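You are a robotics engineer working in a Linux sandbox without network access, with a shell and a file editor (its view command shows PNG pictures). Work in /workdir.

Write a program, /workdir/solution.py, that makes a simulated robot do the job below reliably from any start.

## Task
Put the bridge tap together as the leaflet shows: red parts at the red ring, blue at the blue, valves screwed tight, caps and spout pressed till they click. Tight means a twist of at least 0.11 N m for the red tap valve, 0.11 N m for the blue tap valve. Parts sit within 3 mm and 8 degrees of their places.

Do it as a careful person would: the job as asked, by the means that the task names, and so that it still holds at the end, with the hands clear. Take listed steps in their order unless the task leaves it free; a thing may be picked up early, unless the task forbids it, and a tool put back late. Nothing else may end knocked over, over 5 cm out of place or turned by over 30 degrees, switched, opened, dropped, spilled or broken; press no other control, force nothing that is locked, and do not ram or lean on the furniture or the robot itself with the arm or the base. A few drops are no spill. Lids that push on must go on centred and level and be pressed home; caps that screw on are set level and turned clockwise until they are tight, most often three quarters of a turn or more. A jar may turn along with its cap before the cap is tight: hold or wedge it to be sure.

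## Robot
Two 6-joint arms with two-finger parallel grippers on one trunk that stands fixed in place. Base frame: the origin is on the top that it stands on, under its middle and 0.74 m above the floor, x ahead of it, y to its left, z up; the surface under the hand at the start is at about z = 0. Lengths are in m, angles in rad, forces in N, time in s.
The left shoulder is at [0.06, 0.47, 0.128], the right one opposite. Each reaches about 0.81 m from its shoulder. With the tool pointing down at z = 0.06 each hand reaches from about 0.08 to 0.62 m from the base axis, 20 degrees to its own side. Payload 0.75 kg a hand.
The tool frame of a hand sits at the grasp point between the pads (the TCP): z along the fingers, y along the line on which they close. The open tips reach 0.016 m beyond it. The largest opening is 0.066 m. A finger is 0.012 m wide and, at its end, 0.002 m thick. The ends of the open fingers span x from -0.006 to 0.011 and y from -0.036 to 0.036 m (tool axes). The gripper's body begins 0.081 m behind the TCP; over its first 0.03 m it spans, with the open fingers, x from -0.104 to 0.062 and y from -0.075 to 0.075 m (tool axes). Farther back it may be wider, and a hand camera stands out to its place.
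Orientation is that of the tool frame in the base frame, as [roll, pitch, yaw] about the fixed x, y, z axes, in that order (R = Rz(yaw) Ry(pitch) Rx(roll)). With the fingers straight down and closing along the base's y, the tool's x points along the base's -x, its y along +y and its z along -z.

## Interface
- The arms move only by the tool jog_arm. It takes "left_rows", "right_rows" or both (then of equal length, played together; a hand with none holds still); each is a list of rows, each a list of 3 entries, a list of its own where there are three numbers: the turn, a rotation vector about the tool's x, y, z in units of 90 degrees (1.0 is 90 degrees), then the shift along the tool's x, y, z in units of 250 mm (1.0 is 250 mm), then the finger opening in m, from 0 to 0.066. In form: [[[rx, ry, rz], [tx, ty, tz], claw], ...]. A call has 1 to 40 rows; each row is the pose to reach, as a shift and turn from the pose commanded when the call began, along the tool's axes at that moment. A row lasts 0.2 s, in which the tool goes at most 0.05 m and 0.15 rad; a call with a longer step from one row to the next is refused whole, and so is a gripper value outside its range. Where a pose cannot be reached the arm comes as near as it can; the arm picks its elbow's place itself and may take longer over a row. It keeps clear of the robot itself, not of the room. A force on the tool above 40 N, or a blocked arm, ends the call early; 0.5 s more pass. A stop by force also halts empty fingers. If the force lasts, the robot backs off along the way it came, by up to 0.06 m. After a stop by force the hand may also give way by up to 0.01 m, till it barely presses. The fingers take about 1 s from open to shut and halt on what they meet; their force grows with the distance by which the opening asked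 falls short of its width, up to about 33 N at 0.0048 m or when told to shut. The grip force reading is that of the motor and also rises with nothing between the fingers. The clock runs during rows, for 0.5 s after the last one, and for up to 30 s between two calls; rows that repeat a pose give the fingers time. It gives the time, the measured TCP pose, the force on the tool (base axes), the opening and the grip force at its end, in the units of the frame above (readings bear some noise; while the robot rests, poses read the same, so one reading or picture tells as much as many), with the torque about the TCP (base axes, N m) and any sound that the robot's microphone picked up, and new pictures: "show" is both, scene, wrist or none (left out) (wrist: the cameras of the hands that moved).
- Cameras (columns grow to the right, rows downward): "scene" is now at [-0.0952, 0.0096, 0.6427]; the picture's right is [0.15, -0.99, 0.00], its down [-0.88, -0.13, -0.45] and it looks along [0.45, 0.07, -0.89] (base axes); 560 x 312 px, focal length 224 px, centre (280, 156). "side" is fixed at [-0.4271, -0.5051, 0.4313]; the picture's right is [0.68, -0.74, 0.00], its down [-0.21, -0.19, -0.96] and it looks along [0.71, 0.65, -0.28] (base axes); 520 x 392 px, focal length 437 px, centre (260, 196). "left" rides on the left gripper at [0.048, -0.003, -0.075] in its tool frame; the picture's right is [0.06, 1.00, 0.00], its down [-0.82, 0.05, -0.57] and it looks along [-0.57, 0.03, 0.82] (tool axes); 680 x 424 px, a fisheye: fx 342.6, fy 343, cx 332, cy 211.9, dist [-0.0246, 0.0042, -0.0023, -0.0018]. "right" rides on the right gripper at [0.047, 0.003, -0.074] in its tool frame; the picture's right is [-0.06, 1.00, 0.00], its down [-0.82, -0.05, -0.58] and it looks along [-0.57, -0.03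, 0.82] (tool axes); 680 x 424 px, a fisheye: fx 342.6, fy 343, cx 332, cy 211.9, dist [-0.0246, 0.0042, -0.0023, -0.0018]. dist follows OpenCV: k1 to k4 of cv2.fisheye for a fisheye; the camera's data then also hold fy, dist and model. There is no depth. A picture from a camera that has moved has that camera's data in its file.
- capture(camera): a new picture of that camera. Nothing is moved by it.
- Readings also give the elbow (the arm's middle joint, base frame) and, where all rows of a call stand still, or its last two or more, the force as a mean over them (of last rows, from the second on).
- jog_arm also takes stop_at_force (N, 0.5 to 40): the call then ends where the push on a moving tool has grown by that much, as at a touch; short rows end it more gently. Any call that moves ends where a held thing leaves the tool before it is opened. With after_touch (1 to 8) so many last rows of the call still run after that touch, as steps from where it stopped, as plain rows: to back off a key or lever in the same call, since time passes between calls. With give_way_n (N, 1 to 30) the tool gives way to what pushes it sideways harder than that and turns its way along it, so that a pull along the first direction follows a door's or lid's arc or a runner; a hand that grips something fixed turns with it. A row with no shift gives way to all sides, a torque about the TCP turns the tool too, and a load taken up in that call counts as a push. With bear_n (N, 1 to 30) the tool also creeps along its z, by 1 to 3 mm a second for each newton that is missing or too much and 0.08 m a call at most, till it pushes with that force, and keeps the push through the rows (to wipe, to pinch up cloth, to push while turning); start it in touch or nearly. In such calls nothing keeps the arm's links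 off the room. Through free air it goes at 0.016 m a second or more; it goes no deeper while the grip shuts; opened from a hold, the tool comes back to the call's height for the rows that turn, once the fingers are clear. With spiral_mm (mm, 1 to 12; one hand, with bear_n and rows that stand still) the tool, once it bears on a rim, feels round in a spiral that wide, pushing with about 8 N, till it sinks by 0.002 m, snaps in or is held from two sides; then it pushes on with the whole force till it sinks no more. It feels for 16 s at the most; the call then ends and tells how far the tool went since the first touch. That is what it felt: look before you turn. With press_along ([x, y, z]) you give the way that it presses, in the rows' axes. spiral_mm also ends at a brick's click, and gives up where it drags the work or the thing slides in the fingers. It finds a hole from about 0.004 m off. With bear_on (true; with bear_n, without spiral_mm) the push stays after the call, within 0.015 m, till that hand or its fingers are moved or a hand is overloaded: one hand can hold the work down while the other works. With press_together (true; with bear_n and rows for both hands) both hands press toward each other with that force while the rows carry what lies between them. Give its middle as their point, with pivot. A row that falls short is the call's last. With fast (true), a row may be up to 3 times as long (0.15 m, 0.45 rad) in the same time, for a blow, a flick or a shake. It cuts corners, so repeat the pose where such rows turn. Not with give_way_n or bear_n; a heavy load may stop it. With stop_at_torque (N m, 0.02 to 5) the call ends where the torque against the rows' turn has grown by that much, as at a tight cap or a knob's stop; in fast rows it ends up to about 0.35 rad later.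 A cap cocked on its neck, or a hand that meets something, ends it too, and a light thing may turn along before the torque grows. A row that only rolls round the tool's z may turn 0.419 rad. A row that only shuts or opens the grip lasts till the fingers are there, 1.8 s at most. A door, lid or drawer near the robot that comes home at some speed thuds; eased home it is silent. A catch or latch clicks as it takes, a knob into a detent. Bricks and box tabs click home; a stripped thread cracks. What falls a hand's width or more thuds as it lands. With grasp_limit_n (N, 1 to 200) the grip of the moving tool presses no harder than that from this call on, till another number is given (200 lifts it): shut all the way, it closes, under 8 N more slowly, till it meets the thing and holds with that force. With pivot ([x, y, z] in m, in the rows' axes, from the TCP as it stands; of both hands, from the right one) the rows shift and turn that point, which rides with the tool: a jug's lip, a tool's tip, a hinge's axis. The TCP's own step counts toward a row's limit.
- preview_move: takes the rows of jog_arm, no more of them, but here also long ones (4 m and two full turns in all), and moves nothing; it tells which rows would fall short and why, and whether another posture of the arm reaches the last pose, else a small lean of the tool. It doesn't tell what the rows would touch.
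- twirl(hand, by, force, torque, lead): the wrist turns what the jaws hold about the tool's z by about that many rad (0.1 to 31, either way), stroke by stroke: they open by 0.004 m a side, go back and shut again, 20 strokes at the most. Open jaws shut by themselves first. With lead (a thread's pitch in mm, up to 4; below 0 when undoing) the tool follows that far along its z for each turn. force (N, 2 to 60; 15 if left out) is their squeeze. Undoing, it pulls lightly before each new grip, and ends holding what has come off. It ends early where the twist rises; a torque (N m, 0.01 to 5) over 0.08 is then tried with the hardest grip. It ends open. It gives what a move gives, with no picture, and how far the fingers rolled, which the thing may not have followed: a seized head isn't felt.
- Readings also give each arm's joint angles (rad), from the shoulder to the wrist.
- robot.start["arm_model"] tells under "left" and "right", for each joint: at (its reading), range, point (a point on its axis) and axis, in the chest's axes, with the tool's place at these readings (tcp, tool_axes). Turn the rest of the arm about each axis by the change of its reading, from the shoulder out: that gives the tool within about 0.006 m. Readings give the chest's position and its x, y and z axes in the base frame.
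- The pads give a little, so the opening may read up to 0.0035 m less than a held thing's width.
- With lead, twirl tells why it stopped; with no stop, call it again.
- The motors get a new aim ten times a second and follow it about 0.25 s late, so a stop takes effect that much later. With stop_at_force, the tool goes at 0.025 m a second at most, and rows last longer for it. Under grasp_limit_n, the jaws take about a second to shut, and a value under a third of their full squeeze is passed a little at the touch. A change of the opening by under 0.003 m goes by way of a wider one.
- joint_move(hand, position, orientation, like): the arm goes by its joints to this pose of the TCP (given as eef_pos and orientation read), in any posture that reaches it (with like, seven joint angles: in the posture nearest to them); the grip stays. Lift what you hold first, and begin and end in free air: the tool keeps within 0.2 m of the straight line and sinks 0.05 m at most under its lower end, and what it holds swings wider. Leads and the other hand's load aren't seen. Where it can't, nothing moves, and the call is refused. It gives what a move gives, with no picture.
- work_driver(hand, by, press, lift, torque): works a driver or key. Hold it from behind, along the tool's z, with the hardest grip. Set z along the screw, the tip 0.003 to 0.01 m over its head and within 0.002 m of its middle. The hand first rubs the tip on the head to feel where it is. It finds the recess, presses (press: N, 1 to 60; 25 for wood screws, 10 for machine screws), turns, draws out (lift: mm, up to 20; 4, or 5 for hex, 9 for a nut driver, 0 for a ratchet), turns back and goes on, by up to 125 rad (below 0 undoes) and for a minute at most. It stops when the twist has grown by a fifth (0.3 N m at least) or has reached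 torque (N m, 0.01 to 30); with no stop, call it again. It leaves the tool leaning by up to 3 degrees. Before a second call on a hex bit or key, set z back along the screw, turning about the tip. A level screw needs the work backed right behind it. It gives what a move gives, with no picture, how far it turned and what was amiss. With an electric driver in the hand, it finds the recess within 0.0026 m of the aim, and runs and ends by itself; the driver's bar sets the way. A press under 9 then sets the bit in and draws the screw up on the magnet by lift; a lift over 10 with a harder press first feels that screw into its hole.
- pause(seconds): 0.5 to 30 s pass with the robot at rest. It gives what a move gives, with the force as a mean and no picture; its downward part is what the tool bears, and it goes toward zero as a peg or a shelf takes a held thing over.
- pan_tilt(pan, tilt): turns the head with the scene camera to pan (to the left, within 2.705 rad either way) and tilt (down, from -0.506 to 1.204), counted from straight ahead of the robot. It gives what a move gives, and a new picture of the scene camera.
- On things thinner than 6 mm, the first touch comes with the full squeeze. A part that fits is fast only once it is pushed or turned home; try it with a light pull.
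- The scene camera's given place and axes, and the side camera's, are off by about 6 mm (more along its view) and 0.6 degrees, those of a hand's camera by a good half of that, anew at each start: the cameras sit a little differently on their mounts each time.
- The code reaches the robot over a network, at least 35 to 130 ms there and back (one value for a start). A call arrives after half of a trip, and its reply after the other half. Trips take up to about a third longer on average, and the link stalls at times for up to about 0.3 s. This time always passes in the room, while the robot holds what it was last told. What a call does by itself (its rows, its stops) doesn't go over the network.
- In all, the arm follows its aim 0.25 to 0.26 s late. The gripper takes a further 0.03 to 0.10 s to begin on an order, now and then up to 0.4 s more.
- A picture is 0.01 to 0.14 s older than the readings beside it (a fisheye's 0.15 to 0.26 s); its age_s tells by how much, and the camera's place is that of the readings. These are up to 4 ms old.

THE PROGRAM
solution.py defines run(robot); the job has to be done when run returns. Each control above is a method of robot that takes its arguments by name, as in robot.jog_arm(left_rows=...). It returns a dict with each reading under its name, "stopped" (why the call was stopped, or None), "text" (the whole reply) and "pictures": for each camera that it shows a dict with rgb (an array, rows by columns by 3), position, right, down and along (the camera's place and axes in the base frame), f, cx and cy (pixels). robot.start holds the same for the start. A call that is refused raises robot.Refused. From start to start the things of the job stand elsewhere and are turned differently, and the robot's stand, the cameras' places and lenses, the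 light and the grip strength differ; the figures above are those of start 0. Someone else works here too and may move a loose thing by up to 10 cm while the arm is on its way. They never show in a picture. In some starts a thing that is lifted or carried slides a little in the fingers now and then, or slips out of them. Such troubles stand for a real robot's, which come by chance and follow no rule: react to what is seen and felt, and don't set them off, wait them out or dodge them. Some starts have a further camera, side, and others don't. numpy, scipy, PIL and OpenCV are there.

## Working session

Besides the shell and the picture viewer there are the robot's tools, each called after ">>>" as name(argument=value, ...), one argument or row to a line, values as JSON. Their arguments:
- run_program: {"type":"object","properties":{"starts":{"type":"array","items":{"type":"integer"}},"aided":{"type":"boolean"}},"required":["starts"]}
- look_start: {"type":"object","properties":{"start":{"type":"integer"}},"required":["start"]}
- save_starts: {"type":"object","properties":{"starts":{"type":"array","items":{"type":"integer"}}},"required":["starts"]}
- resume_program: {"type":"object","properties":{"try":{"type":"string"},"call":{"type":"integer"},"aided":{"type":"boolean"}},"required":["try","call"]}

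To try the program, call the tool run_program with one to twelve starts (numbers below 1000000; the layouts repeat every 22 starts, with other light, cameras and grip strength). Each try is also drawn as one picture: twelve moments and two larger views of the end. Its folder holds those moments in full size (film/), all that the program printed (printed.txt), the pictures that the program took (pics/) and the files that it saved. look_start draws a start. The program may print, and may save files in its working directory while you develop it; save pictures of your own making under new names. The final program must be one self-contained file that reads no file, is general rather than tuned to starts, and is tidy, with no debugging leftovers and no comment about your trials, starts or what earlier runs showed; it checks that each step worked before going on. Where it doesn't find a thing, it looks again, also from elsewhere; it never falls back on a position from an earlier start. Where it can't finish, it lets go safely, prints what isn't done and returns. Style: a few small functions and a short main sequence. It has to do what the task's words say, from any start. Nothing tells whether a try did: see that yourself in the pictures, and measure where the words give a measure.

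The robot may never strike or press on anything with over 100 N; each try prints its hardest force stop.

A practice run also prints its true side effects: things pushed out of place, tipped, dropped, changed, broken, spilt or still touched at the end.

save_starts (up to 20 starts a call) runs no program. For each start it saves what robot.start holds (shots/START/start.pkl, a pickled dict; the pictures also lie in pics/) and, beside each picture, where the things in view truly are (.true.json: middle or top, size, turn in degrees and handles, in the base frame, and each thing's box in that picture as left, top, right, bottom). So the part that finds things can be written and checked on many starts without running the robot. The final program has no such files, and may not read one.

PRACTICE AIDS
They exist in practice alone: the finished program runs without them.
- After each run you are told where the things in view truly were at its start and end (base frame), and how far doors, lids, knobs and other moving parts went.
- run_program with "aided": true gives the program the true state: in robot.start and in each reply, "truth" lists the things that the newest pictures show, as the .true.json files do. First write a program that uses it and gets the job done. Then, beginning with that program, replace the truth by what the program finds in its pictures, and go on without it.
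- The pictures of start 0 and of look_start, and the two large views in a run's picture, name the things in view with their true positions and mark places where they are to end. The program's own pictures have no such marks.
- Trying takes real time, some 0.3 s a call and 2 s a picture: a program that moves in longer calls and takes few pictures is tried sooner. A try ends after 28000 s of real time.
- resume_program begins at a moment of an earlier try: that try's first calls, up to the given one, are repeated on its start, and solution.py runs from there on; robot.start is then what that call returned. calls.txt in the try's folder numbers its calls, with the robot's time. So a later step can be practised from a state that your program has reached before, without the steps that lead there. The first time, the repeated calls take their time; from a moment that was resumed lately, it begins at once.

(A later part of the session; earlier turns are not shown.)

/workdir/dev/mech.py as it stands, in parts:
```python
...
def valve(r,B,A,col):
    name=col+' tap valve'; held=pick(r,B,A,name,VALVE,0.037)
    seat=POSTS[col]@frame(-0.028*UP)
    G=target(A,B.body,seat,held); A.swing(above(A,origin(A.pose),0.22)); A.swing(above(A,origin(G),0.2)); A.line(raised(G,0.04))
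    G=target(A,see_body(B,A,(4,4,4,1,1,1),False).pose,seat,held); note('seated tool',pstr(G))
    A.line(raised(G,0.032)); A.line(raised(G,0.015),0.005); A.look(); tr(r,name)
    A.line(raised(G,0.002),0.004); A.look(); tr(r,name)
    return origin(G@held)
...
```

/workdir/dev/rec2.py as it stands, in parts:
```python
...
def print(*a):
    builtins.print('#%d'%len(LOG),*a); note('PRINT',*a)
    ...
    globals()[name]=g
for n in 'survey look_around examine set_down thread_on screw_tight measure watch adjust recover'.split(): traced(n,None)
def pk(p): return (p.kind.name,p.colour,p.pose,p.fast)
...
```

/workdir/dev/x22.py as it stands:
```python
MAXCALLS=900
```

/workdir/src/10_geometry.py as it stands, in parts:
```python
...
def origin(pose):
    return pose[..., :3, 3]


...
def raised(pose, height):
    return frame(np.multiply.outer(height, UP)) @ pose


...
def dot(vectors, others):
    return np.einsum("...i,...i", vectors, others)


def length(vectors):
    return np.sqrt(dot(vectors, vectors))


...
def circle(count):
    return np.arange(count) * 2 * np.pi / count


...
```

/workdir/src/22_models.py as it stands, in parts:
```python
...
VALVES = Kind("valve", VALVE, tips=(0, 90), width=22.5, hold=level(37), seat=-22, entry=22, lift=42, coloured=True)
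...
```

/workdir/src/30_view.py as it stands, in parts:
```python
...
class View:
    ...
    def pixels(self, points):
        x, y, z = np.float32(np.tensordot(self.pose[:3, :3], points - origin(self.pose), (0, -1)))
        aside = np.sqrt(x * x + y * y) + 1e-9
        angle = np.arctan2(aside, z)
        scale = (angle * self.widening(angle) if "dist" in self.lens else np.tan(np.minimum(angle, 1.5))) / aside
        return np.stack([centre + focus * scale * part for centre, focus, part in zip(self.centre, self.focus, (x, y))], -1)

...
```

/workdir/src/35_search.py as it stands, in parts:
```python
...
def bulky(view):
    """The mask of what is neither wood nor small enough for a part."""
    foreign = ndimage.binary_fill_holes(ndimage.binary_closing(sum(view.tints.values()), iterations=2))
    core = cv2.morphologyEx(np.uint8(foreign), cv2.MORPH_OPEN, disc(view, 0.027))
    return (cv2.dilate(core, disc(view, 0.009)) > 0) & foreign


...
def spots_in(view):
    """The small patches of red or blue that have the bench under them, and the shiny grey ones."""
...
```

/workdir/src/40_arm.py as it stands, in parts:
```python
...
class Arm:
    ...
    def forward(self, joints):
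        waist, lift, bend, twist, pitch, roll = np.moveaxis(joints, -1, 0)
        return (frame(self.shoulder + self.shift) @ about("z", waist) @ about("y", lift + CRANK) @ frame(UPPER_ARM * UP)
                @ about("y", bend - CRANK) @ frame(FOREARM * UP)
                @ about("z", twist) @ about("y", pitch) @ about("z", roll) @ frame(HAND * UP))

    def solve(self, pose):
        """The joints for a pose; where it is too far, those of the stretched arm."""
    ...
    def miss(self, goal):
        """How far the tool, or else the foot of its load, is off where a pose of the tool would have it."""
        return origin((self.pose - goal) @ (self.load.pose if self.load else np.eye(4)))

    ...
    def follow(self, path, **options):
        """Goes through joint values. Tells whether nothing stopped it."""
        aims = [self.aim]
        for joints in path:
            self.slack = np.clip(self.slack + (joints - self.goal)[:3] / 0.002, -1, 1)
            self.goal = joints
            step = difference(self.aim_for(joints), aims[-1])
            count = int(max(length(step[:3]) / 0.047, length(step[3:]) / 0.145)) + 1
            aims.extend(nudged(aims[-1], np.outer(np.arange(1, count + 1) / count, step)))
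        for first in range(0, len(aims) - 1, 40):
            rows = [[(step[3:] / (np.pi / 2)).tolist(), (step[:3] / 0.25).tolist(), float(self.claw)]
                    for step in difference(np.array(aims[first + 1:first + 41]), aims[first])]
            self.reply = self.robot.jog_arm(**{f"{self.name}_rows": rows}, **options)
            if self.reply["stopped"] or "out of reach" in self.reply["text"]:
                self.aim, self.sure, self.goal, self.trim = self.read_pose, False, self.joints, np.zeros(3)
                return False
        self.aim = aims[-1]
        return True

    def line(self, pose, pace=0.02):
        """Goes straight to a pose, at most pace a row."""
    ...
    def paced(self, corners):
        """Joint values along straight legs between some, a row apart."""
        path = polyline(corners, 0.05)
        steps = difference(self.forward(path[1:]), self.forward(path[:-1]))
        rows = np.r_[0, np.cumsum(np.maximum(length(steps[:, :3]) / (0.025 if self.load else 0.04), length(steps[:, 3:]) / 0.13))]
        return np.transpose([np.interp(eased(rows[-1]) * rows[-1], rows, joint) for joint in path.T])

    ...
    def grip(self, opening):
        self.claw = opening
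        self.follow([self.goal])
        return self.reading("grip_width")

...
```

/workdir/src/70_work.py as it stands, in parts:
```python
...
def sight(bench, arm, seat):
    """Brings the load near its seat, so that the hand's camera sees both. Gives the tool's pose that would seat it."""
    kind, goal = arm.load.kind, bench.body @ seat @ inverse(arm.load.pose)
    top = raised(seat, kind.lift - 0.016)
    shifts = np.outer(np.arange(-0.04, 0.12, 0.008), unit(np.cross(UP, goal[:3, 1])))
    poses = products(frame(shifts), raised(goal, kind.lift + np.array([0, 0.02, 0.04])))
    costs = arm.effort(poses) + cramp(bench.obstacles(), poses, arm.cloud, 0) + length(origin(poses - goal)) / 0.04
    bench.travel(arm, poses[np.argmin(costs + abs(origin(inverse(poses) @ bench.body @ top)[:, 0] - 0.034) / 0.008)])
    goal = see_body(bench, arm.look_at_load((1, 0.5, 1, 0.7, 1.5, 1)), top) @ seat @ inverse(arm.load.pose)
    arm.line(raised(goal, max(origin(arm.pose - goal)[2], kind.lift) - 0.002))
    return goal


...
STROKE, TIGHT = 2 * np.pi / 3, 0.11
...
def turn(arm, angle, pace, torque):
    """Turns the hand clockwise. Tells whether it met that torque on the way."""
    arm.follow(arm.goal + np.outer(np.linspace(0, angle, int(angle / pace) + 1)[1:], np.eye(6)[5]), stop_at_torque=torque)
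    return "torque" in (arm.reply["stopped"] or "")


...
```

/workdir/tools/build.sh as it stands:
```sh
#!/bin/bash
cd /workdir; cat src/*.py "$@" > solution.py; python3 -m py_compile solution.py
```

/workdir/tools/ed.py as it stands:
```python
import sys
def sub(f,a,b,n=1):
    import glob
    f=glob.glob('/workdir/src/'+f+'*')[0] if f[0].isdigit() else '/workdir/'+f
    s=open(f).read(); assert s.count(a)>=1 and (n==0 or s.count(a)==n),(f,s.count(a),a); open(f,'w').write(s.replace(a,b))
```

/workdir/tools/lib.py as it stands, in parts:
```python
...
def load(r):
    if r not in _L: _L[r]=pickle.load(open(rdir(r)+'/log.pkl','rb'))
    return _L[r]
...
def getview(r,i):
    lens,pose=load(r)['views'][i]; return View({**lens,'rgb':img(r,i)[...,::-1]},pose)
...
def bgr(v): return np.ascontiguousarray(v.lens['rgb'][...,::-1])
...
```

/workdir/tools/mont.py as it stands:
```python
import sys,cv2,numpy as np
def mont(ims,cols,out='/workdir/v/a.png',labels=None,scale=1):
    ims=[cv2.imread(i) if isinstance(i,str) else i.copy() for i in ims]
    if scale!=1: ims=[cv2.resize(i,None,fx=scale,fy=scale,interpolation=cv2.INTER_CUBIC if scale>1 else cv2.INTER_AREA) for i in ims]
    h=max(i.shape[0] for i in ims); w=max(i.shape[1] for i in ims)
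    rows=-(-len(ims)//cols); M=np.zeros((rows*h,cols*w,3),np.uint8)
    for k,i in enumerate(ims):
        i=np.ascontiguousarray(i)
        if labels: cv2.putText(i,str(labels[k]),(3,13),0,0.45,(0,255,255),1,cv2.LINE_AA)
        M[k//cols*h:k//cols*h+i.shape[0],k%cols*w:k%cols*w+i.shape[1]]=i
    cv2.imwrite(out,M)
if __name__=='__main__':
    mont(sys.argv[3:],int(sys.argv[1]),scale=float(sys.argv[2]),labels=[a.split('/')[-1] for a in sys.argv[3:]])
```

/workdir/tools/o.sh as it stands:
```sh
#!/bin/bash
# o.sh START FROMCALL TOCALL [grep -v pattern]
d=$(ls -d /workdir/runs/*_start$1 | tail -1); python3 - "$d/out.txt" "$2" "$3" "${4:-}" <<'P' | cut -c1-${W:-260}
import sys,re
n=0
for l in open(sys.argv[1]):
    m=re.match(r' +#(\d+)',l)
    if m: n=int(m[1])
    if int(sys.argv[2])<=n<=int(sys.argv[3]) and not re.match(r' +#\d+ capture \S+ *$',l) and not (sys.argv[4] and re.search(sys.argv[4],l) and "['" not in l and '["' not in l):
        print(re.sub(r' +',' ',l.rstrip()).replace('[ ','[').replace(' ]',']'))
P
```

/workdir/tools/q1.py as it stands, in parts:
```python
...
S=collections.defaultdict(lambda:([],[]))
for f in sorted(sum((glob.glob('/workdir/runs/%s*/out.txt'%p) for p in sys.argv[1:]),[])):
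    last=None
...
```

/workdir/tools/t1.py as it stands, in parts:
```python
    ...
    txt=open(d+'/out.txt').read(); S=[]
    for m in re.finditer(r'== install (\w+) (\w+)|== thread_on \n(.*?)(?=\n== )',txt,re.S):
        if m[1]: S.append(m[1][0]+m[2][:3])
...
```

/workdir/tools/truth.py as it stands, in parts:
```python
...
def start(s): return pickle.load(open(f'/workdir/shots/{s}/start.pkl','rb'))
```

View /workdir/v/a.png

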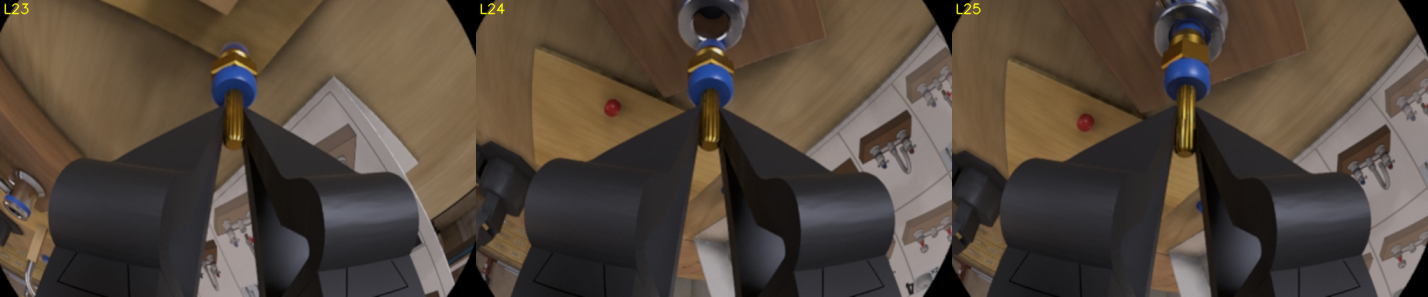

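```bash
cd /workdir/tools; export OMP_NUM_THREADS=1; python3 - <<'E'
from ed import sub
sub('70','''    arm.line(raised(goal, max(origin(arm.pose - goal)[2], kind.lift) - 0.002))
''','''    if arm.miss(goal)[2] < kind.lift - 0.01:
        arm.line(raised(arm.pose, kind.lift - arm.miss(goal)[2]))
    arm.line(raised(goal, max(arm.miss(goal)[2], kind.lift) - 0.002))
''')
sub('dev/rec2.py',"thread_on screw_tight","thread_on sight sight_spout screw_tight")
E
cat > sm.py <<'E'
from lib import *
import re
for d in sorted(sum((glob.glob('/workdir/runs/%s*'%p) for p in sys.argv[1:]),[])):
    L=load(d)['log']; print('##',d.split('/')[-1]); n=0; row=''; last=None; fmax=0
    AB=dict(take_hold='T',sight='p',sight_spout='p',set_down='DOWN',screw_tight='s',measure='m',watch='w',adjust='ADJ',survey='SURVEY',look_around='AROUND',examine='e',thread_on='',recover='')
    for l in open(d+'/out.txt'):
        m=re.match(r' +#(\d+)',l)
        if m:
            n=int(m[1]); o=L[n][2]
            for t in o.get('truth') or []:
                if 'body' in t['name']:
                    c=np.r_[np.array(t['centre'][:2])*1e3,t['yaw']]
                    if last is not None and max(length((c-last)[:2]),abs((c[2]-last[2]+180)%360-180))>2.5: row+='{body#%d %s}'%(n,(c-last).round())
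                    last=c
            if o.get('stopped') and 'torque' not in o['stopped']: row+='{#%d %s}'%(n,o['stopped'][-45:] if 0 else o['stopped'].split(':')[-1][:28])
            for w in ('thud','pop','crack','out of reach'):
                if w in o['text']: row+='{#%d %s}'%(n,w)
        if l.startswith('== install'): row+=' | '+l.split()[2][0]+l.split()[-2][:2]+'@%d '%n
        elif l.startswith('=='): row+=AB[l.split()[1]]
        elif l.startswith(('PRINT','WARN','cpu')): row+=' <'+l.strip().replace('PRINT ','').replace('Trouble: the ','')[:(150 if l[0]=='W' else 7 if l[0]=='c' else 36)]+'> '
    print(row)
E
python3 sm.py 027_start81 027_start75 027_start82
```

```text
## 027_start75
 | bva@6 SURVEYeeeeeeeeTsm | rva@139 Tsm | bsh@214 Tm | rsh@245 Tm | bhe@275 Tm | rhe@305 Tm | bca@334 Tm | rca@360 Tm | msp@386 TwwwwmADJTm | bhe@443 m | rhe@447 m <The tap is together.>  <cpu 156> 
## 027_start81
 | bva@6 SURVEYeeeeeeeeeeTs{body#118 [-2.  2. -1.]}{body#126 [-3.  2. -1.]}m | rva@153 Tsm | bsh@261 Tm | rsh@291 Tm | bhe@321 T <fingers did not close well on the cr> SURVEYe | bhe@334 T <fingers did not close well on the cr> SURVEYe | bhe@347 T <fingers did not close well on the cr> SURVEYe | bhe@360 Tm | rhe@433 T <fingers did not close well on the cr> SURVEYe | rhe@446 T <fingers did not close well on the cr> SURVEYe | rhe@459 Tm | bca@489 Tm | rca@514 Tm | msp@539 Twwwm | bhe@582 m | rhe@586 m <The tap is together.>  <cpu 246> 
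## 027_start82
 | bva@6 SURVEYeeeeeeeAROUNDeeeeeeeeeeeTsm | rva@239 Tsm | bsh@316 Tm | rsh@348 T{#354  the held thing left the too} <shroud has left the fingers.> SURVEYe | rsh@363 Tm | bhe@400 T <fingers did not close well on the cr> SURVEYee | bhe@418 T <fingers did not close well on the cr> SURVEYe | bhe@431 T <fingers did not close well on the cr> SURVEYe | bhe@444 T <fingers did not close well on the cr> SURVEYee | bhe@462 T <fingers did not close well on the cr> SURVEYe | bhe@475 T <fingers did not close well on the cr> SURVEYe | bhe@488 T <fingers did not close well on the cr> SURVEYee | bhe@506 T <fingers did not close well on the cr>  <Not done: blue cross head, red cross>  <cpu 265> 
```

```bash
cd /workdir/tools; W=150 ./o.sh 81 96 152 'views_of_tap|RECOG|see_body' | cut -c1-135 | head -62; grep "RECOG\|^== look_a" ../runs/027_start82/out.txt | sed 's/  */ /g' | cut -c1-140 | head -16
```

```text
 #96 t268 l 5 [244.6 34.2 117.7] lag [-0.3 0.3 -0.] F [0.6 -1.8 4.1] Tz 0.01 w21.0
 #97 t270 l 5 [246. 34.3 113.6] lag [1.2 0.3 -0.1] F [1.1 -1.2 4.5] Tz -0.03 w21.0
 #98 t271 l 5 [245.7 34.1 112.1] lag [0.9 -0.1 3.3] F [3.2 -4.6 15.5] Tz 0.0 w21.0
 #99 t272 l 1 [245.8 34.8 107.] lag [1. 0.6 -1.8] F [1.3 -4.7 4.3] Tz 0.01 w37.0
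 #100 t275 l 8 [245.1 35.8 157.1] lag [0.9 -0. 0.2] F [0.1 -0.7 -6.6] Tz -0.01 w37.0
== screw_tight
 #101 t279 l 14 [243.9 36.5 163.1] lag [0.1 -0.2 -0.1] F [-3.7 9.1 -2.6] Tz -0.02 w39.9
 #103 t281 l 5 [244.6 38.1 133.5] lag [-1.1 0.4 0.5] F [0.3 -0.5 3.5] Tz -0.03 w39.9
 #104 t283 l 6 [245.7 38. 113.2] lag [-0. 0.3 0.2] F [0.7 -3.1 4.4] Tz 0.02 w39.9
 #105 t284 l 1 [246.5 37.8 112.9] lag [0.8 0.1 -0.1] F [0. 0.4 5.7] Tz 0.0 w23.1
 #106 t288 l 16 {'stop_at_torque': 0.154} [243.7 32.4 112.3] lag [-2. -5.3 -0.6] F [1.2 -5.9 2.4] Tz 0.05 w21.0
 #107 t290 l 1 [243.7 32.3 112.3] lag [-2. -5.4 -0.6] F [-0.8 3.3 -0.4] Tz 0.01 w39.1
 #108 t295 l 20 [246.7 39. 108.9] lag [1. 1.3 -4.] F [2.8 -5.9 4.] Tz 0.03 w39.1
 #109 t296 l 1 [247.5 38.3 108.9] lag [1.8 0.6 -4.1] F [3. -4.2 4.] Tz -0.01 w21.0
 #110 t302 l 16 {'stop_at_torque': 0.154} [241.8 33.4 108.3] lag [-3.9 -4.3 -4.7] F [-2. -3.3 -0.8] Tz 0.04 w21.0
 #111 t303 l 1 [245.8 37. 108.2] lag [0.1 -0.7 -4.8] F [1.4 -4.3 0.9] Tz 0.04 w39.1
 #112 t307 l 20 [245.9 39.2 108.] lag [0.2 1.5 -5.] F [0.7 -1.5 2.2] Tz 0.01 w39.1
 #113 t308 l 1 [245.8 39.4 107.9] lag [0.1 1.7 -5.1] F [-0.3 0.7 1.] Tz -0.02 w21.0
 #114 t313 l 16 {'stop_at_torque': 0.154} [240.9 33.5 107.3] lag [-4.8 -4.2 -5.6] F [-4. 1.1 -0.3] Tz 0.05 w21.0
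 #115 t314 l 1 [245.5 38.8 107.4] lag [-0.2 1.1 -5.6] F [-0.9 0.4 0.1] Tz 0.0 w39.1
 #116 t319 l 20 [246. 39.2 106.9] lag [0.3 1.5 -6.1] F [0.2 -1.3 0.9] Tz 0.0 w39.1
 #117 t320 l 1 [245.1 40.2 105.4] lag [-0.6 2.5 -7.6] F [2.3 -5.9 3.7] Tz -0.02 w21.0
 #118 t325 l 16 {'stop_at_torque': 0.154} [238.6 34.1 105.1] lag [-7.1 -3.6 -7.9] F [-4.3 1.4 -1.1] Tz 0.06 w21.0
 #119 t326 l 1 [246.2 40.1 105.4] lag [0.5 2.4 -7.6] F [-3.2 6. -2.6] Tz 0.04 w39.1
 #120 t331 l 20 [246. 38.9 105.4] lag [0.3 1.2 -7.6] F [3.5 -7.7 1.4] Tz -0.04 w39.1
 #121 t332 l 1 [244.9 42.1 105.2] lag [-0.8 4.4 -7.8] F [-1.5 4.1 1.6] Tz -0.04 w21.0
 #122 t337 l 16 {'stop_at_torque': 0.154} [236.5 33. 105.1] lag [-9.2 -4.7 -7.9] F [-4.3 0.8 -1.4] Tz 0.08 w21.0
 #123 t338 l 1 [244.8 39.6 104.9] lag [-0.9 1.9 -8.1] F [-2.4 4.9 -3.7] Tz 0.03 w39.1
 #124 t343 l 20 [246.3 39. 105.3] lag [0.6 1.3 -7.7] F [3.9 -8.8 1.5] Tz -0.02 w39.1
 #125 t344 l 1 [245.9 44.3 105.1] lag [0.2 6.6 -7.9] F [1.3 -1.2 6.7] Tz -0.12 w21.2
 #126 t350 l 16 {'stop_at_torque': 0.154} [232.2 31.5 104.8] lag [-13.5 -6.2 -8.2] F [-3.6 -1.9 0.4] Tz 0.11 w21.0
 #127 t351 l 1 [240.4 36.6 104.8] lag [-5.3 -1.1 -8.2] F [-0.8 -2.9 -2.4] Tz 0.06 w39.3
 #128 t356 l 20 [248.5 41.2 104.5] lag [2.8 3.5 -8.5] F [1.1 -0.1 1.] Tz -0.07 w39.7
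 #129 t357 l 1 [256.6 45.9 104.4] lag [10.9 8.2 -8.6] F [3.7 -0.5 2.7] Tz -0.12 w0.0
 #130 t358 l 1 [257.5 44.8 104.4] lag [11.8 7.1 -8.5] F [3.8 0.4 -1.4] Tz -0.05 w16.0
 #131 t360 l 8 [258.2 44.1 155.] lag [0.6 0.3 0.6] F [1.3 -0.6 -7.6] Tz -0.03 w16.0
 #132 t363 l 4 [243.9 37.5 159.9] lag [0.1 0.7 0.7] F [7.8 -16.4 3.4] Tz 0.0 w39.1
 #134 t365 l 5 [233.7 43.2 128.9] lag [0.7 0.8 0.9] F [7.5 -16.7 2.5] Tz -0.04 w39.1
 #135 t366 l 5 [232.7 43.2 107.9] lag [-0.3 0.9 -0.1] F [1.7 -2.1 5.9] Tz 0.0 w39.1
 #136 t367 l 1 [231.9 41.9 107.6] lag [-1.1 -0.5 -0.4] F [-0.4 1.5 3.9] Tz -0.01 w21.0
 #137 t371 l 16 {'stop_at_torque': 0.154} [231.8 41.7 106.9] lag [-1.2 -0.7 -1.1] F [0.5 -0.5 5.9] Tz 0.03 w21.0
 #138 t372 l 1 [231.6 41.8 106.7] lag [-1.4 -0.6 -1.3] F [-0.1 0.1 4.6] Tz 0.0 w39.1
 #139 t377 l 20 [231.2 42.9 103.9] lag [-1.8 0.6 -4.2] F [0.4 -0.4 2.2] Tz -0.02 w39.1
 #140 t378 l 1 [231.6 41.8 104.] lag [-1.4 -0.5 -4.] F [0.3 -1.9 2.1] Tz -0.01 w21.0
 #141 t382 l 16 {'stop_at_torque': 0.154} [231.9 42.3 103.2] lag [-1.1 -0. -4.8] F [-2. 5.2 0.2] Tz 0.1 w21.0
 #142 t384 l 1 [231.9 42.8 103.2] lag [-1.1 0.5 -4.8] F [-0.5 1.3 -0.6] Tz 0.08 w39.1
 #143 t388 l 20 [229.7 42.4 103.2] lag [-3.3 0.1 -4.8] F [1.6 -3.4 3.2] Tz -0.05 w39.1
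 #144 t390 l 1 [230.3 41.1 103.2] lag [-2.7 -1.3 -4.8] F [2.1 -6.8 3.2] Tz -0.03 w21.0
 #145 t393 l 16 {'stop_at_torque': 0.154} [230.6 42.9 103.1] lag [-2.4 0.6 -5.] F [-0.1 -1.3 -0.2] Tz -0.19 w21.0 ['stopped in row 10 (
 #146 t397 l 10 {'stop_at_torque': 0.198} [230.7 43.1 103.1] lag [0.1 0.2 0.] F [0. 1.7 -0.2] Tz -0.08 w21.0 ['stopped in row 8 (left h
 #147 t398 l 1 [231.1 43.8 103.] lag [0.4 0.7 -0.1] F [0.8 -2.2 -1.2] Tz -0.03 w37.0
 #148 t400 l 8 [232.1 41.7 161.2] lag [0.6 -1.6 8.2] F [0.9 -1.2 -6.5] Tz -0.04 w37.0
== measure
 #149 t401 joint l 0 [231.8 41.7 161.7] lag [-0.3 -0. 0.5] F [1.7 -4.7 1.5] Tz 0.0 w37.0
 #150 t403 l 8 [227.8 85.7 221.5] lag [-0.1 -0.2 0.3] F [5. -12.5 3.9] Tz -0.03 w65.9
 #152 t408 l 16 [195. 20.7 220.7] lag [0.4 0.1 -0.5] F [-3. 16.5 -7.2] Tz -0.11 w65.9
 RECOG R8 R9 red h16 cap [ 197.1 -310.5 8.3] lean 0.0@177 yaw -0.5 q0.39 TRUE d[ 0.2 4.5 -1. ] yaw -127.0 tilt 0 z 0.009 |CAP 0 q0.40 e2917 
 RECOG R10 R11 blue h18 cap [ 362.8 -285.3 9.7] lean 0.0@92 yaw 0.2 q0.50 TRUE d[1.9 2.6 0.4] yaw -145.0 tilt 0 z 0.009 |CAP 0 q0.51 e5511 |
 RECOG L8 L9 grey h26 shroud [157.9 262.9 8.4] lean 15.7@-177 yaw -180.0 q0.55 TRUE d[-2.7 0.9 2.9] yaw 174.0 tilt 15 z 0.0 |SHROUD 15 q0.55
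 RECOG L10 L11 grey h32 shroud [321.4 270. 12.1] lean 0.0@1 yaw -0.4 q0.43 TRUE d[-4.5 5.9 3.1] yaw -2.0 tilt 0 z 0.009 |SHROUD 1 q0.45 e112
 RECOG L12 L13 grey h20 cross head [ 58.9 278.7 7.7] lean 0.0@60 yaw 72.4 q0.40 TRUE d[-4.1 -0.3 7.7] yaw 27.0 tilt 0 z 0.0 |HEAD 3 q0.43 e3
 RECOG L14 L15 grey h20 cross head [475.3 276.9 7.1] lean 36.3@5 yaw -2.8 q0.40 TRUE d[-4.8 10.4 1.1] yaw -130.0 tilt 33 z -0.017 |HEAD 36 q
 RECOG L16 L17 red h8 valve [308.6 346.7 9. ] lean 0.9@150 yaw -0.4 q0.47 TRUE d[-4.9 6. -0. ] yaw 23.0 tilt 0 z 0.009 |VALVE 0 q0.47 e6133 
== look_around 
 RECOG L44 L45 blue h54 valve [403. 182.7 10.7] lean 4.6@-90 yaw -0.0 q0.43 TRUE d[-1.9 7.3 -1.4] yaw -76.0 tilt 6 z 0.011 |VALVE 4 q0.43 e3
 RECOG L60 L61 grey h28 shroud [159.8 264.6 9. ] lean 16.5@-177 yaw -179.7 q0.52 TRUE d[-3. 1.6 3.5] yaw 173.0 tilt 17 z -0.001 |SHROUD 16 q
 RECOG L68 L69 grey h18 cross head [ 58.4 278.3 6.5] lean 0.0@88 yaw 71.9 q0.40 TRUE d[-4.6 2.3 6.5] yaw 26.0 tilt 0 z 0.0 |HEAD 3 q0.40 e28
 RECOG L71 L72 grey h18 cross head [ 59.6 277.7 6.7] lean 0.0@45 yaw 70.0 q0.40 TRUE d[-4.4 2.7 6.7] yaw 26.0 tilt 0 z 0.0 |HEAD 3 q0.44 e33
 RECOG L74 L75 grey h18 cross head [472. 274.9 5.2] lean 35.2@3 yaw -5.6 q0.41 TRUE d[-8.3 9.2 -0.6] yaw -134.0 tilt 33 z -0.016 |HEAD 35 q0
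 RECOG L77 L78 grey h18 cross head [ 58.4 276.3 6.7] lean 0.0@45 yaw 68.9 q0.39 TRUE d[-4.6 2.3 6.7] yaw 25.0 tilt 0 z 0.0 |HEAD 2 q0.44 e32
 RECOG L80 L81 grey h20 cross head [ 58.7 273.9 6.7] lean 0.0@50 yaw 67.7 q0.38 TRUE d[-4.3 2.9 6.7] yaw 24.0 tilt 0 z 0.0 |HEAD 2 q0.42 e31
 RECOG L83 L84 grey h18 cross head [ 59.3 272.3 6.6] lean 0.0@51 yaw 70.9 q0.39 TRUE d[-4.7 2.3 6.6] yaw 26.0 tilt 0 z 0.0 |HEAD 2 q0.42 e31
```

```bash
cd /workdir/tools; export OMP_NUM_THREADS=1; python3 - <<'E'
from ed import sub
sub('70','''        start = arm.goal
        for _ in range(13):
            if abs(arm.grip(0) - VALVES.width) > 0.0025:
                break
            valve.fast = turn(arm, STROKE, 0.13, 1.4 * TIGHT) and turn(arm, 0.3, 0.03, 1.8 * TIGHT)
            if not arm.sure:
                break
            arm.grip(VALVES.opening)
            arm.follow(arm.paced([arm.goal, start]))
''','''        start = arm.forward(arm.goal)
        for _ in range(13):
            if abs(arm.grip(0) - VALVES.width) > 0.0025:
                break
            before = arm.pose
            valve.fast = turn(arm, STROKE, 0.13, 1.4 * TIGHT) and turn(arm, 0.3, 0.03, 1.8 * TIGHT)
            if not arm.sure:
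                break
            start[:2, 3] = centre_of_turn(np.array([before, arm.pose]))
            arm.grip(VALVES.opening)
            arm.follow(arm.paced([arm.goal, arm.solve(start)]))
''')
sub('70','''def screw_tight(''','''def centre_of_turn(poses):
    """Where the middle lines of the pads cross at two poses. Turning about any other point would drag the tap along."""
    return np.linalg.solve(poses[:, :2, 1], dot(poses[:, :2, 1], poses[:, :2, 3]))


def screw_tight(''')
E
cat > s8.py <<'E'
from lib import *
r=sys.argv[1]; v=getview(r,sys.argv[2]); im=cv2.resize(bgr(v),None,fx=2.2,fy=2.2,interpolation=cv2.INTER_CUBIC)
cv2.drawContours(im,[np.int32(c*2.2) for c in cv2.findContours(np.uint8(bulky(v)),1,1)[0]],-1,(0,255,255),1)
for s in spots_in(v): cv2.circle(im,tuple(np.int32(s.pixels.mean(0)*2.2)),12,dict(red=(0,0,255),blue=(255,0,0),grey=(0,255,0))[s.colour],1)
cv2.imwrite('/workdir/v/a.png',im[:520])
E
python3 s8.py 027_start82 S1; W=120 ./o.sh 82 28 72 'fit|RECOG' | awk '/examine/{printf "\n"} {printf "%s ", $1" "$3" "$5" "$6" "$7}'
```

```text
#29 r [318.4 -470.5 301.5] #30 l [330.7 344.4 227.1] #32 l [437.6 379.2 225.5] 
==     #34 l [316. 469.9 307.1] #35 r [161.8 -343.8 131.7] #37 r [162.5 -262.9 131.2] 
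==     #39 r [305.3 -290.3 132.7] #41 r [352.8 -226. 131.4] 
==     #43 r [318.3 -470. 301.3] #44 l [136.6 313.5 131.7] #46 l [110.7 236.5 130.8] 
==     #48 l [280. 298.1 132.1] #50 l [360.9 297.4 130.5] 
==     #52 l [54.8 324.8 132.7] #54 l [102.5 259.7 130.8] 
==     #56 l [424.4 290.7 130.8] #58 l [488.2 322.7 131.1] 
==     #60 l [277.3 372. 132.6] #62 l [353.7 396.4 131.4] ==     #64 l [315.4 469.9 305.7] #65 r [209.7 -101.6 206.1] #67 r [304.8 -129.7 182.9] #69 r [127.3 -319.6 209.1] #71 r [107.2 -189.6 208.2] 
```

View /workdir/v/a.png

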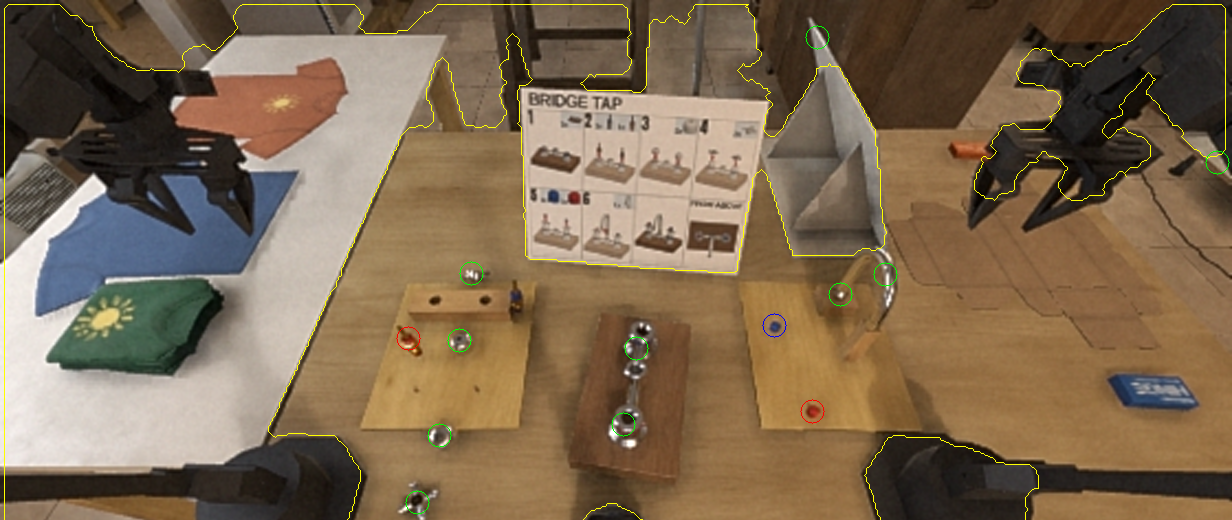

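```bash
cd /workdir; tools/build.sh dev/rec2.py dev/x22.py
```

```text
(no output)
```

>>> run_program(
  starts=[85,82,80,83],
  aided=true,
)

```text
start 85: the program ran to its end; ended at 1469 s after 695 calls; force stops 1, the hardest at 40 N; side effects: none; picture: runs/028_start85/film.png
truly, at the start (base frame, m): bridge tap body middle [0.244, 0.063, 0.047], turned -33.0 degrees; valve shroud middle [0.346, 0.377, 0.022], turned 76.0 degrees; cross head middle [0.251, 0.477, 0.019], turned 130.0 degrees; valve shroud middle [0.49, 0.448, 0.018], turned -55.0 degrees; cross head middle [0.094, 0.321, 0.01], turned 112.0 degrees; red tap valve middle [0.462, 0.375, 0.05], turned 104.0 degrees; red index cap middle [0.266, -0.139, 0.017], turned 151.0 degrees; blue tap valve middle [0.449, 0.26, 0.05], turned 158.0 degrees; blue index cap middle [0.478, -0.218, 0.009], turned -58.0 degrees; swan neck spout middle [0.336, -0.27, 0.102], turned -90.0 degrees; bridge tap parts board middle [0.325, 0.375, 0.021], turned -90.0 degrees; bridge tap parts board middle [0.295, -0.23, 0.05], turned -90.0 degrees; bridge tap leaflet middle [0.622, 0.078, 0.133], turned -89.0 degrees
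truly, at the end (base frame, m): bridge tap body middle [0.244, 0.065, 0.047], turned -33.0 degrees; valve shroud middle [0.182, 0.105, 0.099], turned 69.0 degrees; cross head middle [0.307, 0.024, 0.122], turned 146.0 degrees; valve shroud middle [0.307, 0.025, 0.099], turned -105.0 degrees; cross head middle [0.181, 0.105, 0.122], turned 57.0 degrees; red tap valve middle [0.181, 0.106, 0.099], turned 103.0 degrees; red index cap middle [0.181, 0.106, 0.14], turned 164.0 degrees; blue tap valve middle [0.307, 0.025, 0.099], turned 131.0 degrees; blue index cap middle [0.307, 0.025, 0.14], turned 174.0 degrees; swan neck spout middle [0.215, 0.021, 0.157], turned -33.0 degrees; bridge tap parts board middle [0.325, 0.375, 0.021], turned -90.0 degrees; brown spares box left lid wing middle [0.439, -0.609, 0.002], turned to 0.0 degrees (shut 90.0, open 0.0); bridge tap parts board middle [0.295, -0.232, 0.05], turned -90.0 degrees; brown spares box tuck flap middle [0.56, -0.518, 0.002], turned to -0.0 degrees (shut 90.0, open 0.0); brown spares box left back ear middle [0.425, -0.708, 0.002], turned to 0.0 degrees (shut 90.0, open 0.0); brown spares box lid middle [0.56, -0.611, 0.002], turned to -0.0 degrees (shut 90.0, open 0.0)
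truly, parts that move: brown spares box left lid wing turns from 90 (shut) to 0 (open) degrees: 0 at the start, 0 to 0 on the way, 0 at the end; brown spares box tuck flap turns from 90 (shut) to 0 (open) degrees: -0 at the start, -0 to -0 on the way, -0 at the end; brown spares box left back ear turns from 90 (shut) to 0 (open) degrees: 0 at the start, 0 to 0 on the way, 0 at the end; brown spares box lid turns from 90 (shut) to 0 (open) degrees: -0 at the start, -0 to -0 on the way, -0 at the end; brown spares box back wall turns from 90 (shut) to 0 (open) degrees: -0 at the start, -0 to -0 on the way, -0 at the end; brown spares box right lid wing turns from 90 (shut) to 0 (open) degrees: 0 at the start, 0 to 0 on the way, 0 at the end; brown spares box left inner wall turns from 90 (shut) to 0 (open) degrees: 0 at the start, 0 to 0 on the way, 0 at the end
#696 The tap is together.

start 82: the program ran to its end; ended at 1411 s after 612 calls; force stops 0; side effects: none; picture: runs/028_start82/film.png
truly, at the start (base frame, m): bridge tap body middle [0.231, -0.033, 0.047], turned -10.0 degrees; valve shroud middle [0.326, 0.264, 0.022], turned -2.0 degrees; cross head middle [0.486, 0.267, 0.014], turned -130.0 degrees; valve shroud middle [0.157, 0.262, 0.018], turned 174.0 degrees; cross head middle [0.063, 0.279, 0.01], turned 27.0 degrees; red tap valve middle [0.313, 0.341, 0.05], turned 23.0 degrees; red index cap middle [0.197, -0.315, 0.017], turned -127.0 degrees; blue tap valve middle [0.405, 0.172, 0.053], turned -76.0 degrees; blue index cap middle [0.361, -0.288, 0.017], turned -145.0 degrees; swan neck spout middle [0.359, -0.403, 0.102], turned -92.0 degrees; bridge tap parts board middle [0.325, 0.275, 0.021], turned -90.0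 degrees; bridge tap parts board middle [0.319, -0.362, 0.05], turned -92.0 degrees; bridge tap leaflet middle [0.613, -0.045, 0.133], turned -97.0 degrees
truly, at the end (base frame, m): bridge tap body middle [0.231, -0.035, 0.047], turned -10.0 degrees; valve shroud middle [0.305, -0.049, 0.099], turned -31.0 degrees; cross head middle [0.156, -0.022, 0.122], turned 158.0 degrees; valve shroud middle [0.156, -0.023, 0.099], turned -166.0 degrees; cross head middle [0.305, -0.049, 0.122], turned 169.0 degrees; red tap valve middle [0.157, -0.022, 0.099], turned -12.0 degrees; red index cap middle [0.157, -0.022, 0.14], turned -153.0 degrees; blue tap valve middle [0.305, -0.048, 0.099], turned -41.0 degrees; blue index cap middle [0.305, -0.048, 0.14], turned -140.0 degrees; swan neck spout middle [0.192, -0.213, 0.015], turned 109.0 degrees; bridge tap parts board middle [0.319, -0.362, 0.05], turned -92.0 degrees; bridge tap parts board middle [0.325, 0.275, 0.021], turned -90.0 degrees; brown spares box left lid wing middle [0.439, -0.709, 0.002], turned to 0.0 degrees (shut 90.0, open 0.0); brown spares box tuck flap middle [0.56, -0.618, 0.002], turned to -0.0 degrees (shut 90.0, open 0.0); brown spares box lid middle [0.56, -0.711, 0.002], turned to -0.0 degrees (shut 90.0, open 0.0)
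truly, parts that move: brown spares box left lid wing turns from 90 (shut) to 0 (open) degrees: 0 at the start, 0 to 0 on the way, 0 at the end; brown spares box tuck flap turns from 90 (shut) to 0 (open) degrees: -0 at the start, -0 to -0 on the way, -0 at the end; brown spares box lid turns from 90 (shut) to 0 (open) degrees: -0 at the start, -0 to -0 on the way, -0 at the end
#595 Trouble: the spout does not sit right in the fingers.
 *bench.mounted]):
       ~~~^^^^^^^^^^^^^^^^^^^^^^^^^^^^^^^^^^^^^^^^^^^^^^^^^^^^^^^^^^^^^^^^^^^^
  File "solution.py", line 1045, in <genexpr>
    if all(part.kind is not SPOUTS for part in [*bench.parts, *bench.mounted]):
           ^^^^^^^^^
AttributeError: 'tuple' object has no attribute 'kind'

start 80: the program ran to its end; ended at 1510 s after 571 calls; force stops 0; side effects: none; picture: runs/028_start80/film.png
truly, at the start (base frame, m): bridge tap body middle [0.236, 0.09, 0.047], turned 173.0 degrees; valve shroud middle [0.287, 0.503, 0.022], turned 86.0 degrees; cross head middle [0.35, 0.361, 0.019], turned 3.0 degrees; valve shroud middle [0.42, 0.243, 0.013], turned 146.0 degrees; cross head middle [0.536, 0.537, 0.01], turned 14.0 degrees; red tap valve middle [0.339, 0.482, 0.05], turned 101.0 degrees; red index cap middle [0.252, -0.151, 0.017], turned 104.0 degrees; blue tap valve middle [0.443, 0.39, 0.05], turned -94.0 degrees; blue index cap middle [0.277, -0.108, 0.017], turned -153.0 degrees; swan neck spout middle [0.308, -0.231, 0.102], turned -88.0 degrees; bridge tap parts board middle [0.265, -0.193, 0.05], turned -88.0 degrees; bridge tap parts board middle [0.325, 0.425, 0.021], turned -90.0 degrees; bridge tap leaflet middle [0.619, 0.069, 0.133], turned -80.0 degrees
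truly, at the end (base frame, m): bridge tap body middle [0.232, 0.093, 0.047], turned 176.0 degrees; valve shroud middle [0.157, 0.097, 0.099], turned 88.0 degrees; cross head middle [0.307, 0.087, 0.122], turned -6.0 degrees; valve shroud middle [0.307, 0.087, 0.099], turned 155.0 degrees; cross head middle [0.158, 0.098, 0.122], turned -4.0 degrees; red tap valve middle [0.307, 0.087, 0.099], turned 116.0 degrees; red index cap middle [0.307, 0.087, 0.14], turned 128.0 degrees; blue tap valve middle [0.158, 0.098, 0.099], turned -94.0 degrees; blue index cap middle [0.158, 0.098, 0.14], turned -143.0 degrees; swan neck spout middle [0.238, 0.146, 0.157], turned 174.0 degrees; bridge tap parts board middle [0.328, 0.424, 0.021], turned -90.0 degrees; brown spares box left lid wing middle [0.439, -0.559, 0.002], turned to 0.0 degrees (shut 90.0, open 0.0); brown spares box left back ear middle [0.425, -0.658, 0.002], turned to 0.0 degrees (shut 90.0, open 0.0); brown spares box tuck flap middle [0.56, -0.468, 0.002], turned to -0.0 degrees (shut 90.0, open 0.0); blue hinge carton middle [0.23, -0.73, 0.01], turned 86.0 degrees; bridge tap parts board middle [0.265, -0.193, 0.05], turned -88.0 degrees
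truly, parts that move: brown spares box left lid wing turns from 90 (shut) to 0 (open) degrees: 0 at the start, 0 to 0 on the way, 0 at the end; brown spares box left back ear turns from 90 (shut) to 0 (open) degrees: 0 at the start, 0 to 0 on the way, 0 at the end; brown spares box tuck flap turns from 90 (shut) to 0 (open) degrees: -0 at the start, -0 to -0 on the way, -0 at the end; brown spares box lid turns from 90 (shut) to 0 (open) degrees: -0 at the start, -0 to -0 on the way, -0 at the end; brown spares box back wall turns from 90 (shut) to 0 (open) degrees: -0 at the start, -0 to -0 on the way, -0 at the end; brown spares box right lid wing turns from 90 (shut) to 0 (open) degrees: 0 at the start, 0 to 0 on the way, 0 at the end
#312 Trouble: the cross head has left the fingers.
#448 Trouble: the spout does not sit right in the fingers.
#572 The tap is together.

start 83: the program ran to its end; ended at 1133 s after 480 calls; force stops 0; side effects: none; picture: runs/028_start83/film.png
truly, at the start (base frame, m): bridge tap body middle [0.189, 0.203, 0.047], turned -157.0 degrees; valve shroud middle [0.522, 0.528, 0.013], turned 64.0 degrees; cross head middle [0.18, 0.586, 0.019], turned 24.0 degrees; valve shroud middle [0.441, 0.109, 0.013], turned 150.0 degrees; cross head middle [0.276, 0.54, 0.019], turned 155.0 degrees; red tap valve middle [0.438, 0.508, 0.05], turned 166.0 degrees; red index cap middle [0.202, -0.114, 0.017], turned -11.0 degrees; blue tap valve middle [0.484, 0.443, 0.041], turned -112.0 degrees; blue index cap middle [0.305, -0.037, 0.017], turned 60.0 degrees; swan neck spout middle [0.349, -0.169, 0.102], turned -82.0 degrees; brown spares box left lid wing middle [0.439, -0.509, 0.002], turned to 0.0 degrees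 (shut 90.0, open 0.0); brown spares box left back ear middle [0.425, -0.608, 0.002], turned to 0.0 degrees (shut 90.0, open 0.0); brown spares box lid middle [0.56, -0.511, 0.002], turned to -0.0 degrees (shut 90.0, open 0.0); brown spares box tuck flap middle [0.56, -0.418, 0.002], turned to -0.0 degrees (shut 90.0, open 0.0); brown spares box back wall middle [0.56, -0.607, 0.002], turned to -0.0 degrees (shut 90.0, open 0.0); brown spares box left wall top middle [0.385, -0.705, 0.002], turned to 0.0 degrees (shut 90.0, open 0.0)
truly, at the end (base frame, m): bridge tap body middle [0.186, 0.211, 0.047], turned -156.0 degrees; valve shroud middle [0.118, 0.18, 0.099], turned 54.0 degrees; cross head middle [0.255, 0.241, 0.122], turned 22.0 degrees; valve shroud middle [0.255, 0.241, 0.099], turned 165.0 degrees; cross head middle [0.117, 0.18, 0.122], turned 114.0 degrees; red tap valve middle [0.255, 0.242, 0.099], turned 157.0 degrees; red index cap middle [0.255, 0.242, 0.14], turned 29.0 degrees; blue tap valve middle [0.118, 0.181, 0.099], turned -125.0 degrees; blue index cap middle [0.118, 0.181, 0.14], turned 25.0 degrees; swan neck spout middle [0.164, 0.26, 0.157], turned -156.0 degrees; bridge tap parts board middle [0.316, 0.485, 0.021], turned -89.0 degrees; brown spares box left lid wing middle [0.439, -0.509, 0.002], turned to 0.0 degrees (shut 90.0, open 0.0); brown spares box left back ear middle [0.425, -0.608, 0.002], turned to 0.0 degrees (shut 90.0, open 0.0); blue hinge carton middle [0.23, -0.68, 0.01], turned 86.0 degrees; brown spares box left inner wall middle [0.351, -0.705, 0.002], turned to 0.0 degrees (shut 90.0, open 0.0); brown spares box left wall top middle [0.385, -0.705, 0.002], turned to 0.0 degrees (shut 90.0, open 0.0)
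truly, parts that move: brown spares box left lid wing turns from 90 (shut) to 0 (open) degrees: 0 at the start, 0 to 0 on the way, 0 at the end; brown spares box left back ear turns from 90 (shut) to 0 (open) degrees: 0 at the start, 0 to 0 on the way, 0 at the end; brown spares box lid turns from 90 (shut) to 0 (open) degrees: -0 at the start, -0 to -0 on the way, -0 at the end; brown spares box tuck flap turns from 90 (shut) to 0 (open) degrees: -0 at the start, -0 to -0 on the way, -0 at the end; brown spares box back wall turns from 90 (shut) to 0 (open) degrees: -0 at the start, -0 to -0 on the way, -0 at the end; brown spares box left wall top turns from 90 (shut) to 0 (open) degrees: 0 at the start, 0 to 0 on the way, 0 at the end; brown spares box left inner wall turns from 90 (shut) to 0 (open) degrees: 0 at the start, 0 to 0 on the way, 0 at the end
#481 The tap is together.
```

```bash
cd /workdir/tools; python3 sm.py 028
```

```text
## 028_start80
 | bva@6 SURVEYeeeeeeeeeeeTps{body#145 [-1. -6.  2.]}m | rva@164 Tpsm | bsh@245 Tpm | rsh@275 Tpm | bhe@305 T{#311  the held thing left the too} <cross head has left the fingers.> SURVEYee | bhe@325 Tpm | rhe@355 Tpm | bca@385 Tpm | rca@410 Tpm | msp@435 Tpw <spout does not sit right in the fing> DOWNeSURVEYe | msp@471 TpwwwmADJTT{#529 pop}pwwwm | bhe@562 m | rhe@566 m <The tap is together.>  <cpu 368> 
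## 028_start82
 | bva@6 SURVEYeeeeeeeeAROUNDeeeeeeeeeeeeTpsm | rva@266 Tpsm | bsh@345 Tpm | rsh@378 Tpppppm | bhe@442 Tppm | rhe@482 Tpm | bca@510 Tpm | rca@535 Tpppm | msp@582 Tpw <spout does not sit right in the fing> DOWNeSURVEY <cpu 242> 
## 028_start83
 | bva@6 SURVEYeeeeeeeeeTpsm | rva@158 Tpsm | bsh@243 Tpm | rsh@272 Tpm | bhe@302 Tpm | rhe@331 Tpppm | bca@379 Tpm | rca@403 Tpm | msp@428 Tpwwwm | bhe@471 m | rhe@475 m <The tap is together.>  <cpu 175> 
## 028_start85
 | bva@6 SURVEYeeeeeeeeeee <WARN Mean of empty slice. ['__get__', 'tints', 'median', '_ureduce', '_median', 'mean', '_mean', '_showwarnmsg', '<lambda>']>  <WARN invalid value encountered in divide ['__get__', 'tints', 'median', '_ureduce', '_median', 'mean', '_mean', '_showwarnmsg', '<lambda>']> Tpsm | rva@167 Tpsm | bsh@243 Tpm | rsh@274 Tpm | bhe@303 Tpm | rhe@333 Tpm | bca@362 TDOWNeT{#391  the force on the tool passe}pppppppppppppppppm | rca@618 Tpm | msp@644 Tpwwwm | bhe@686 m | rhe@690 m <The tap is together.>  <cpu 225> 
```

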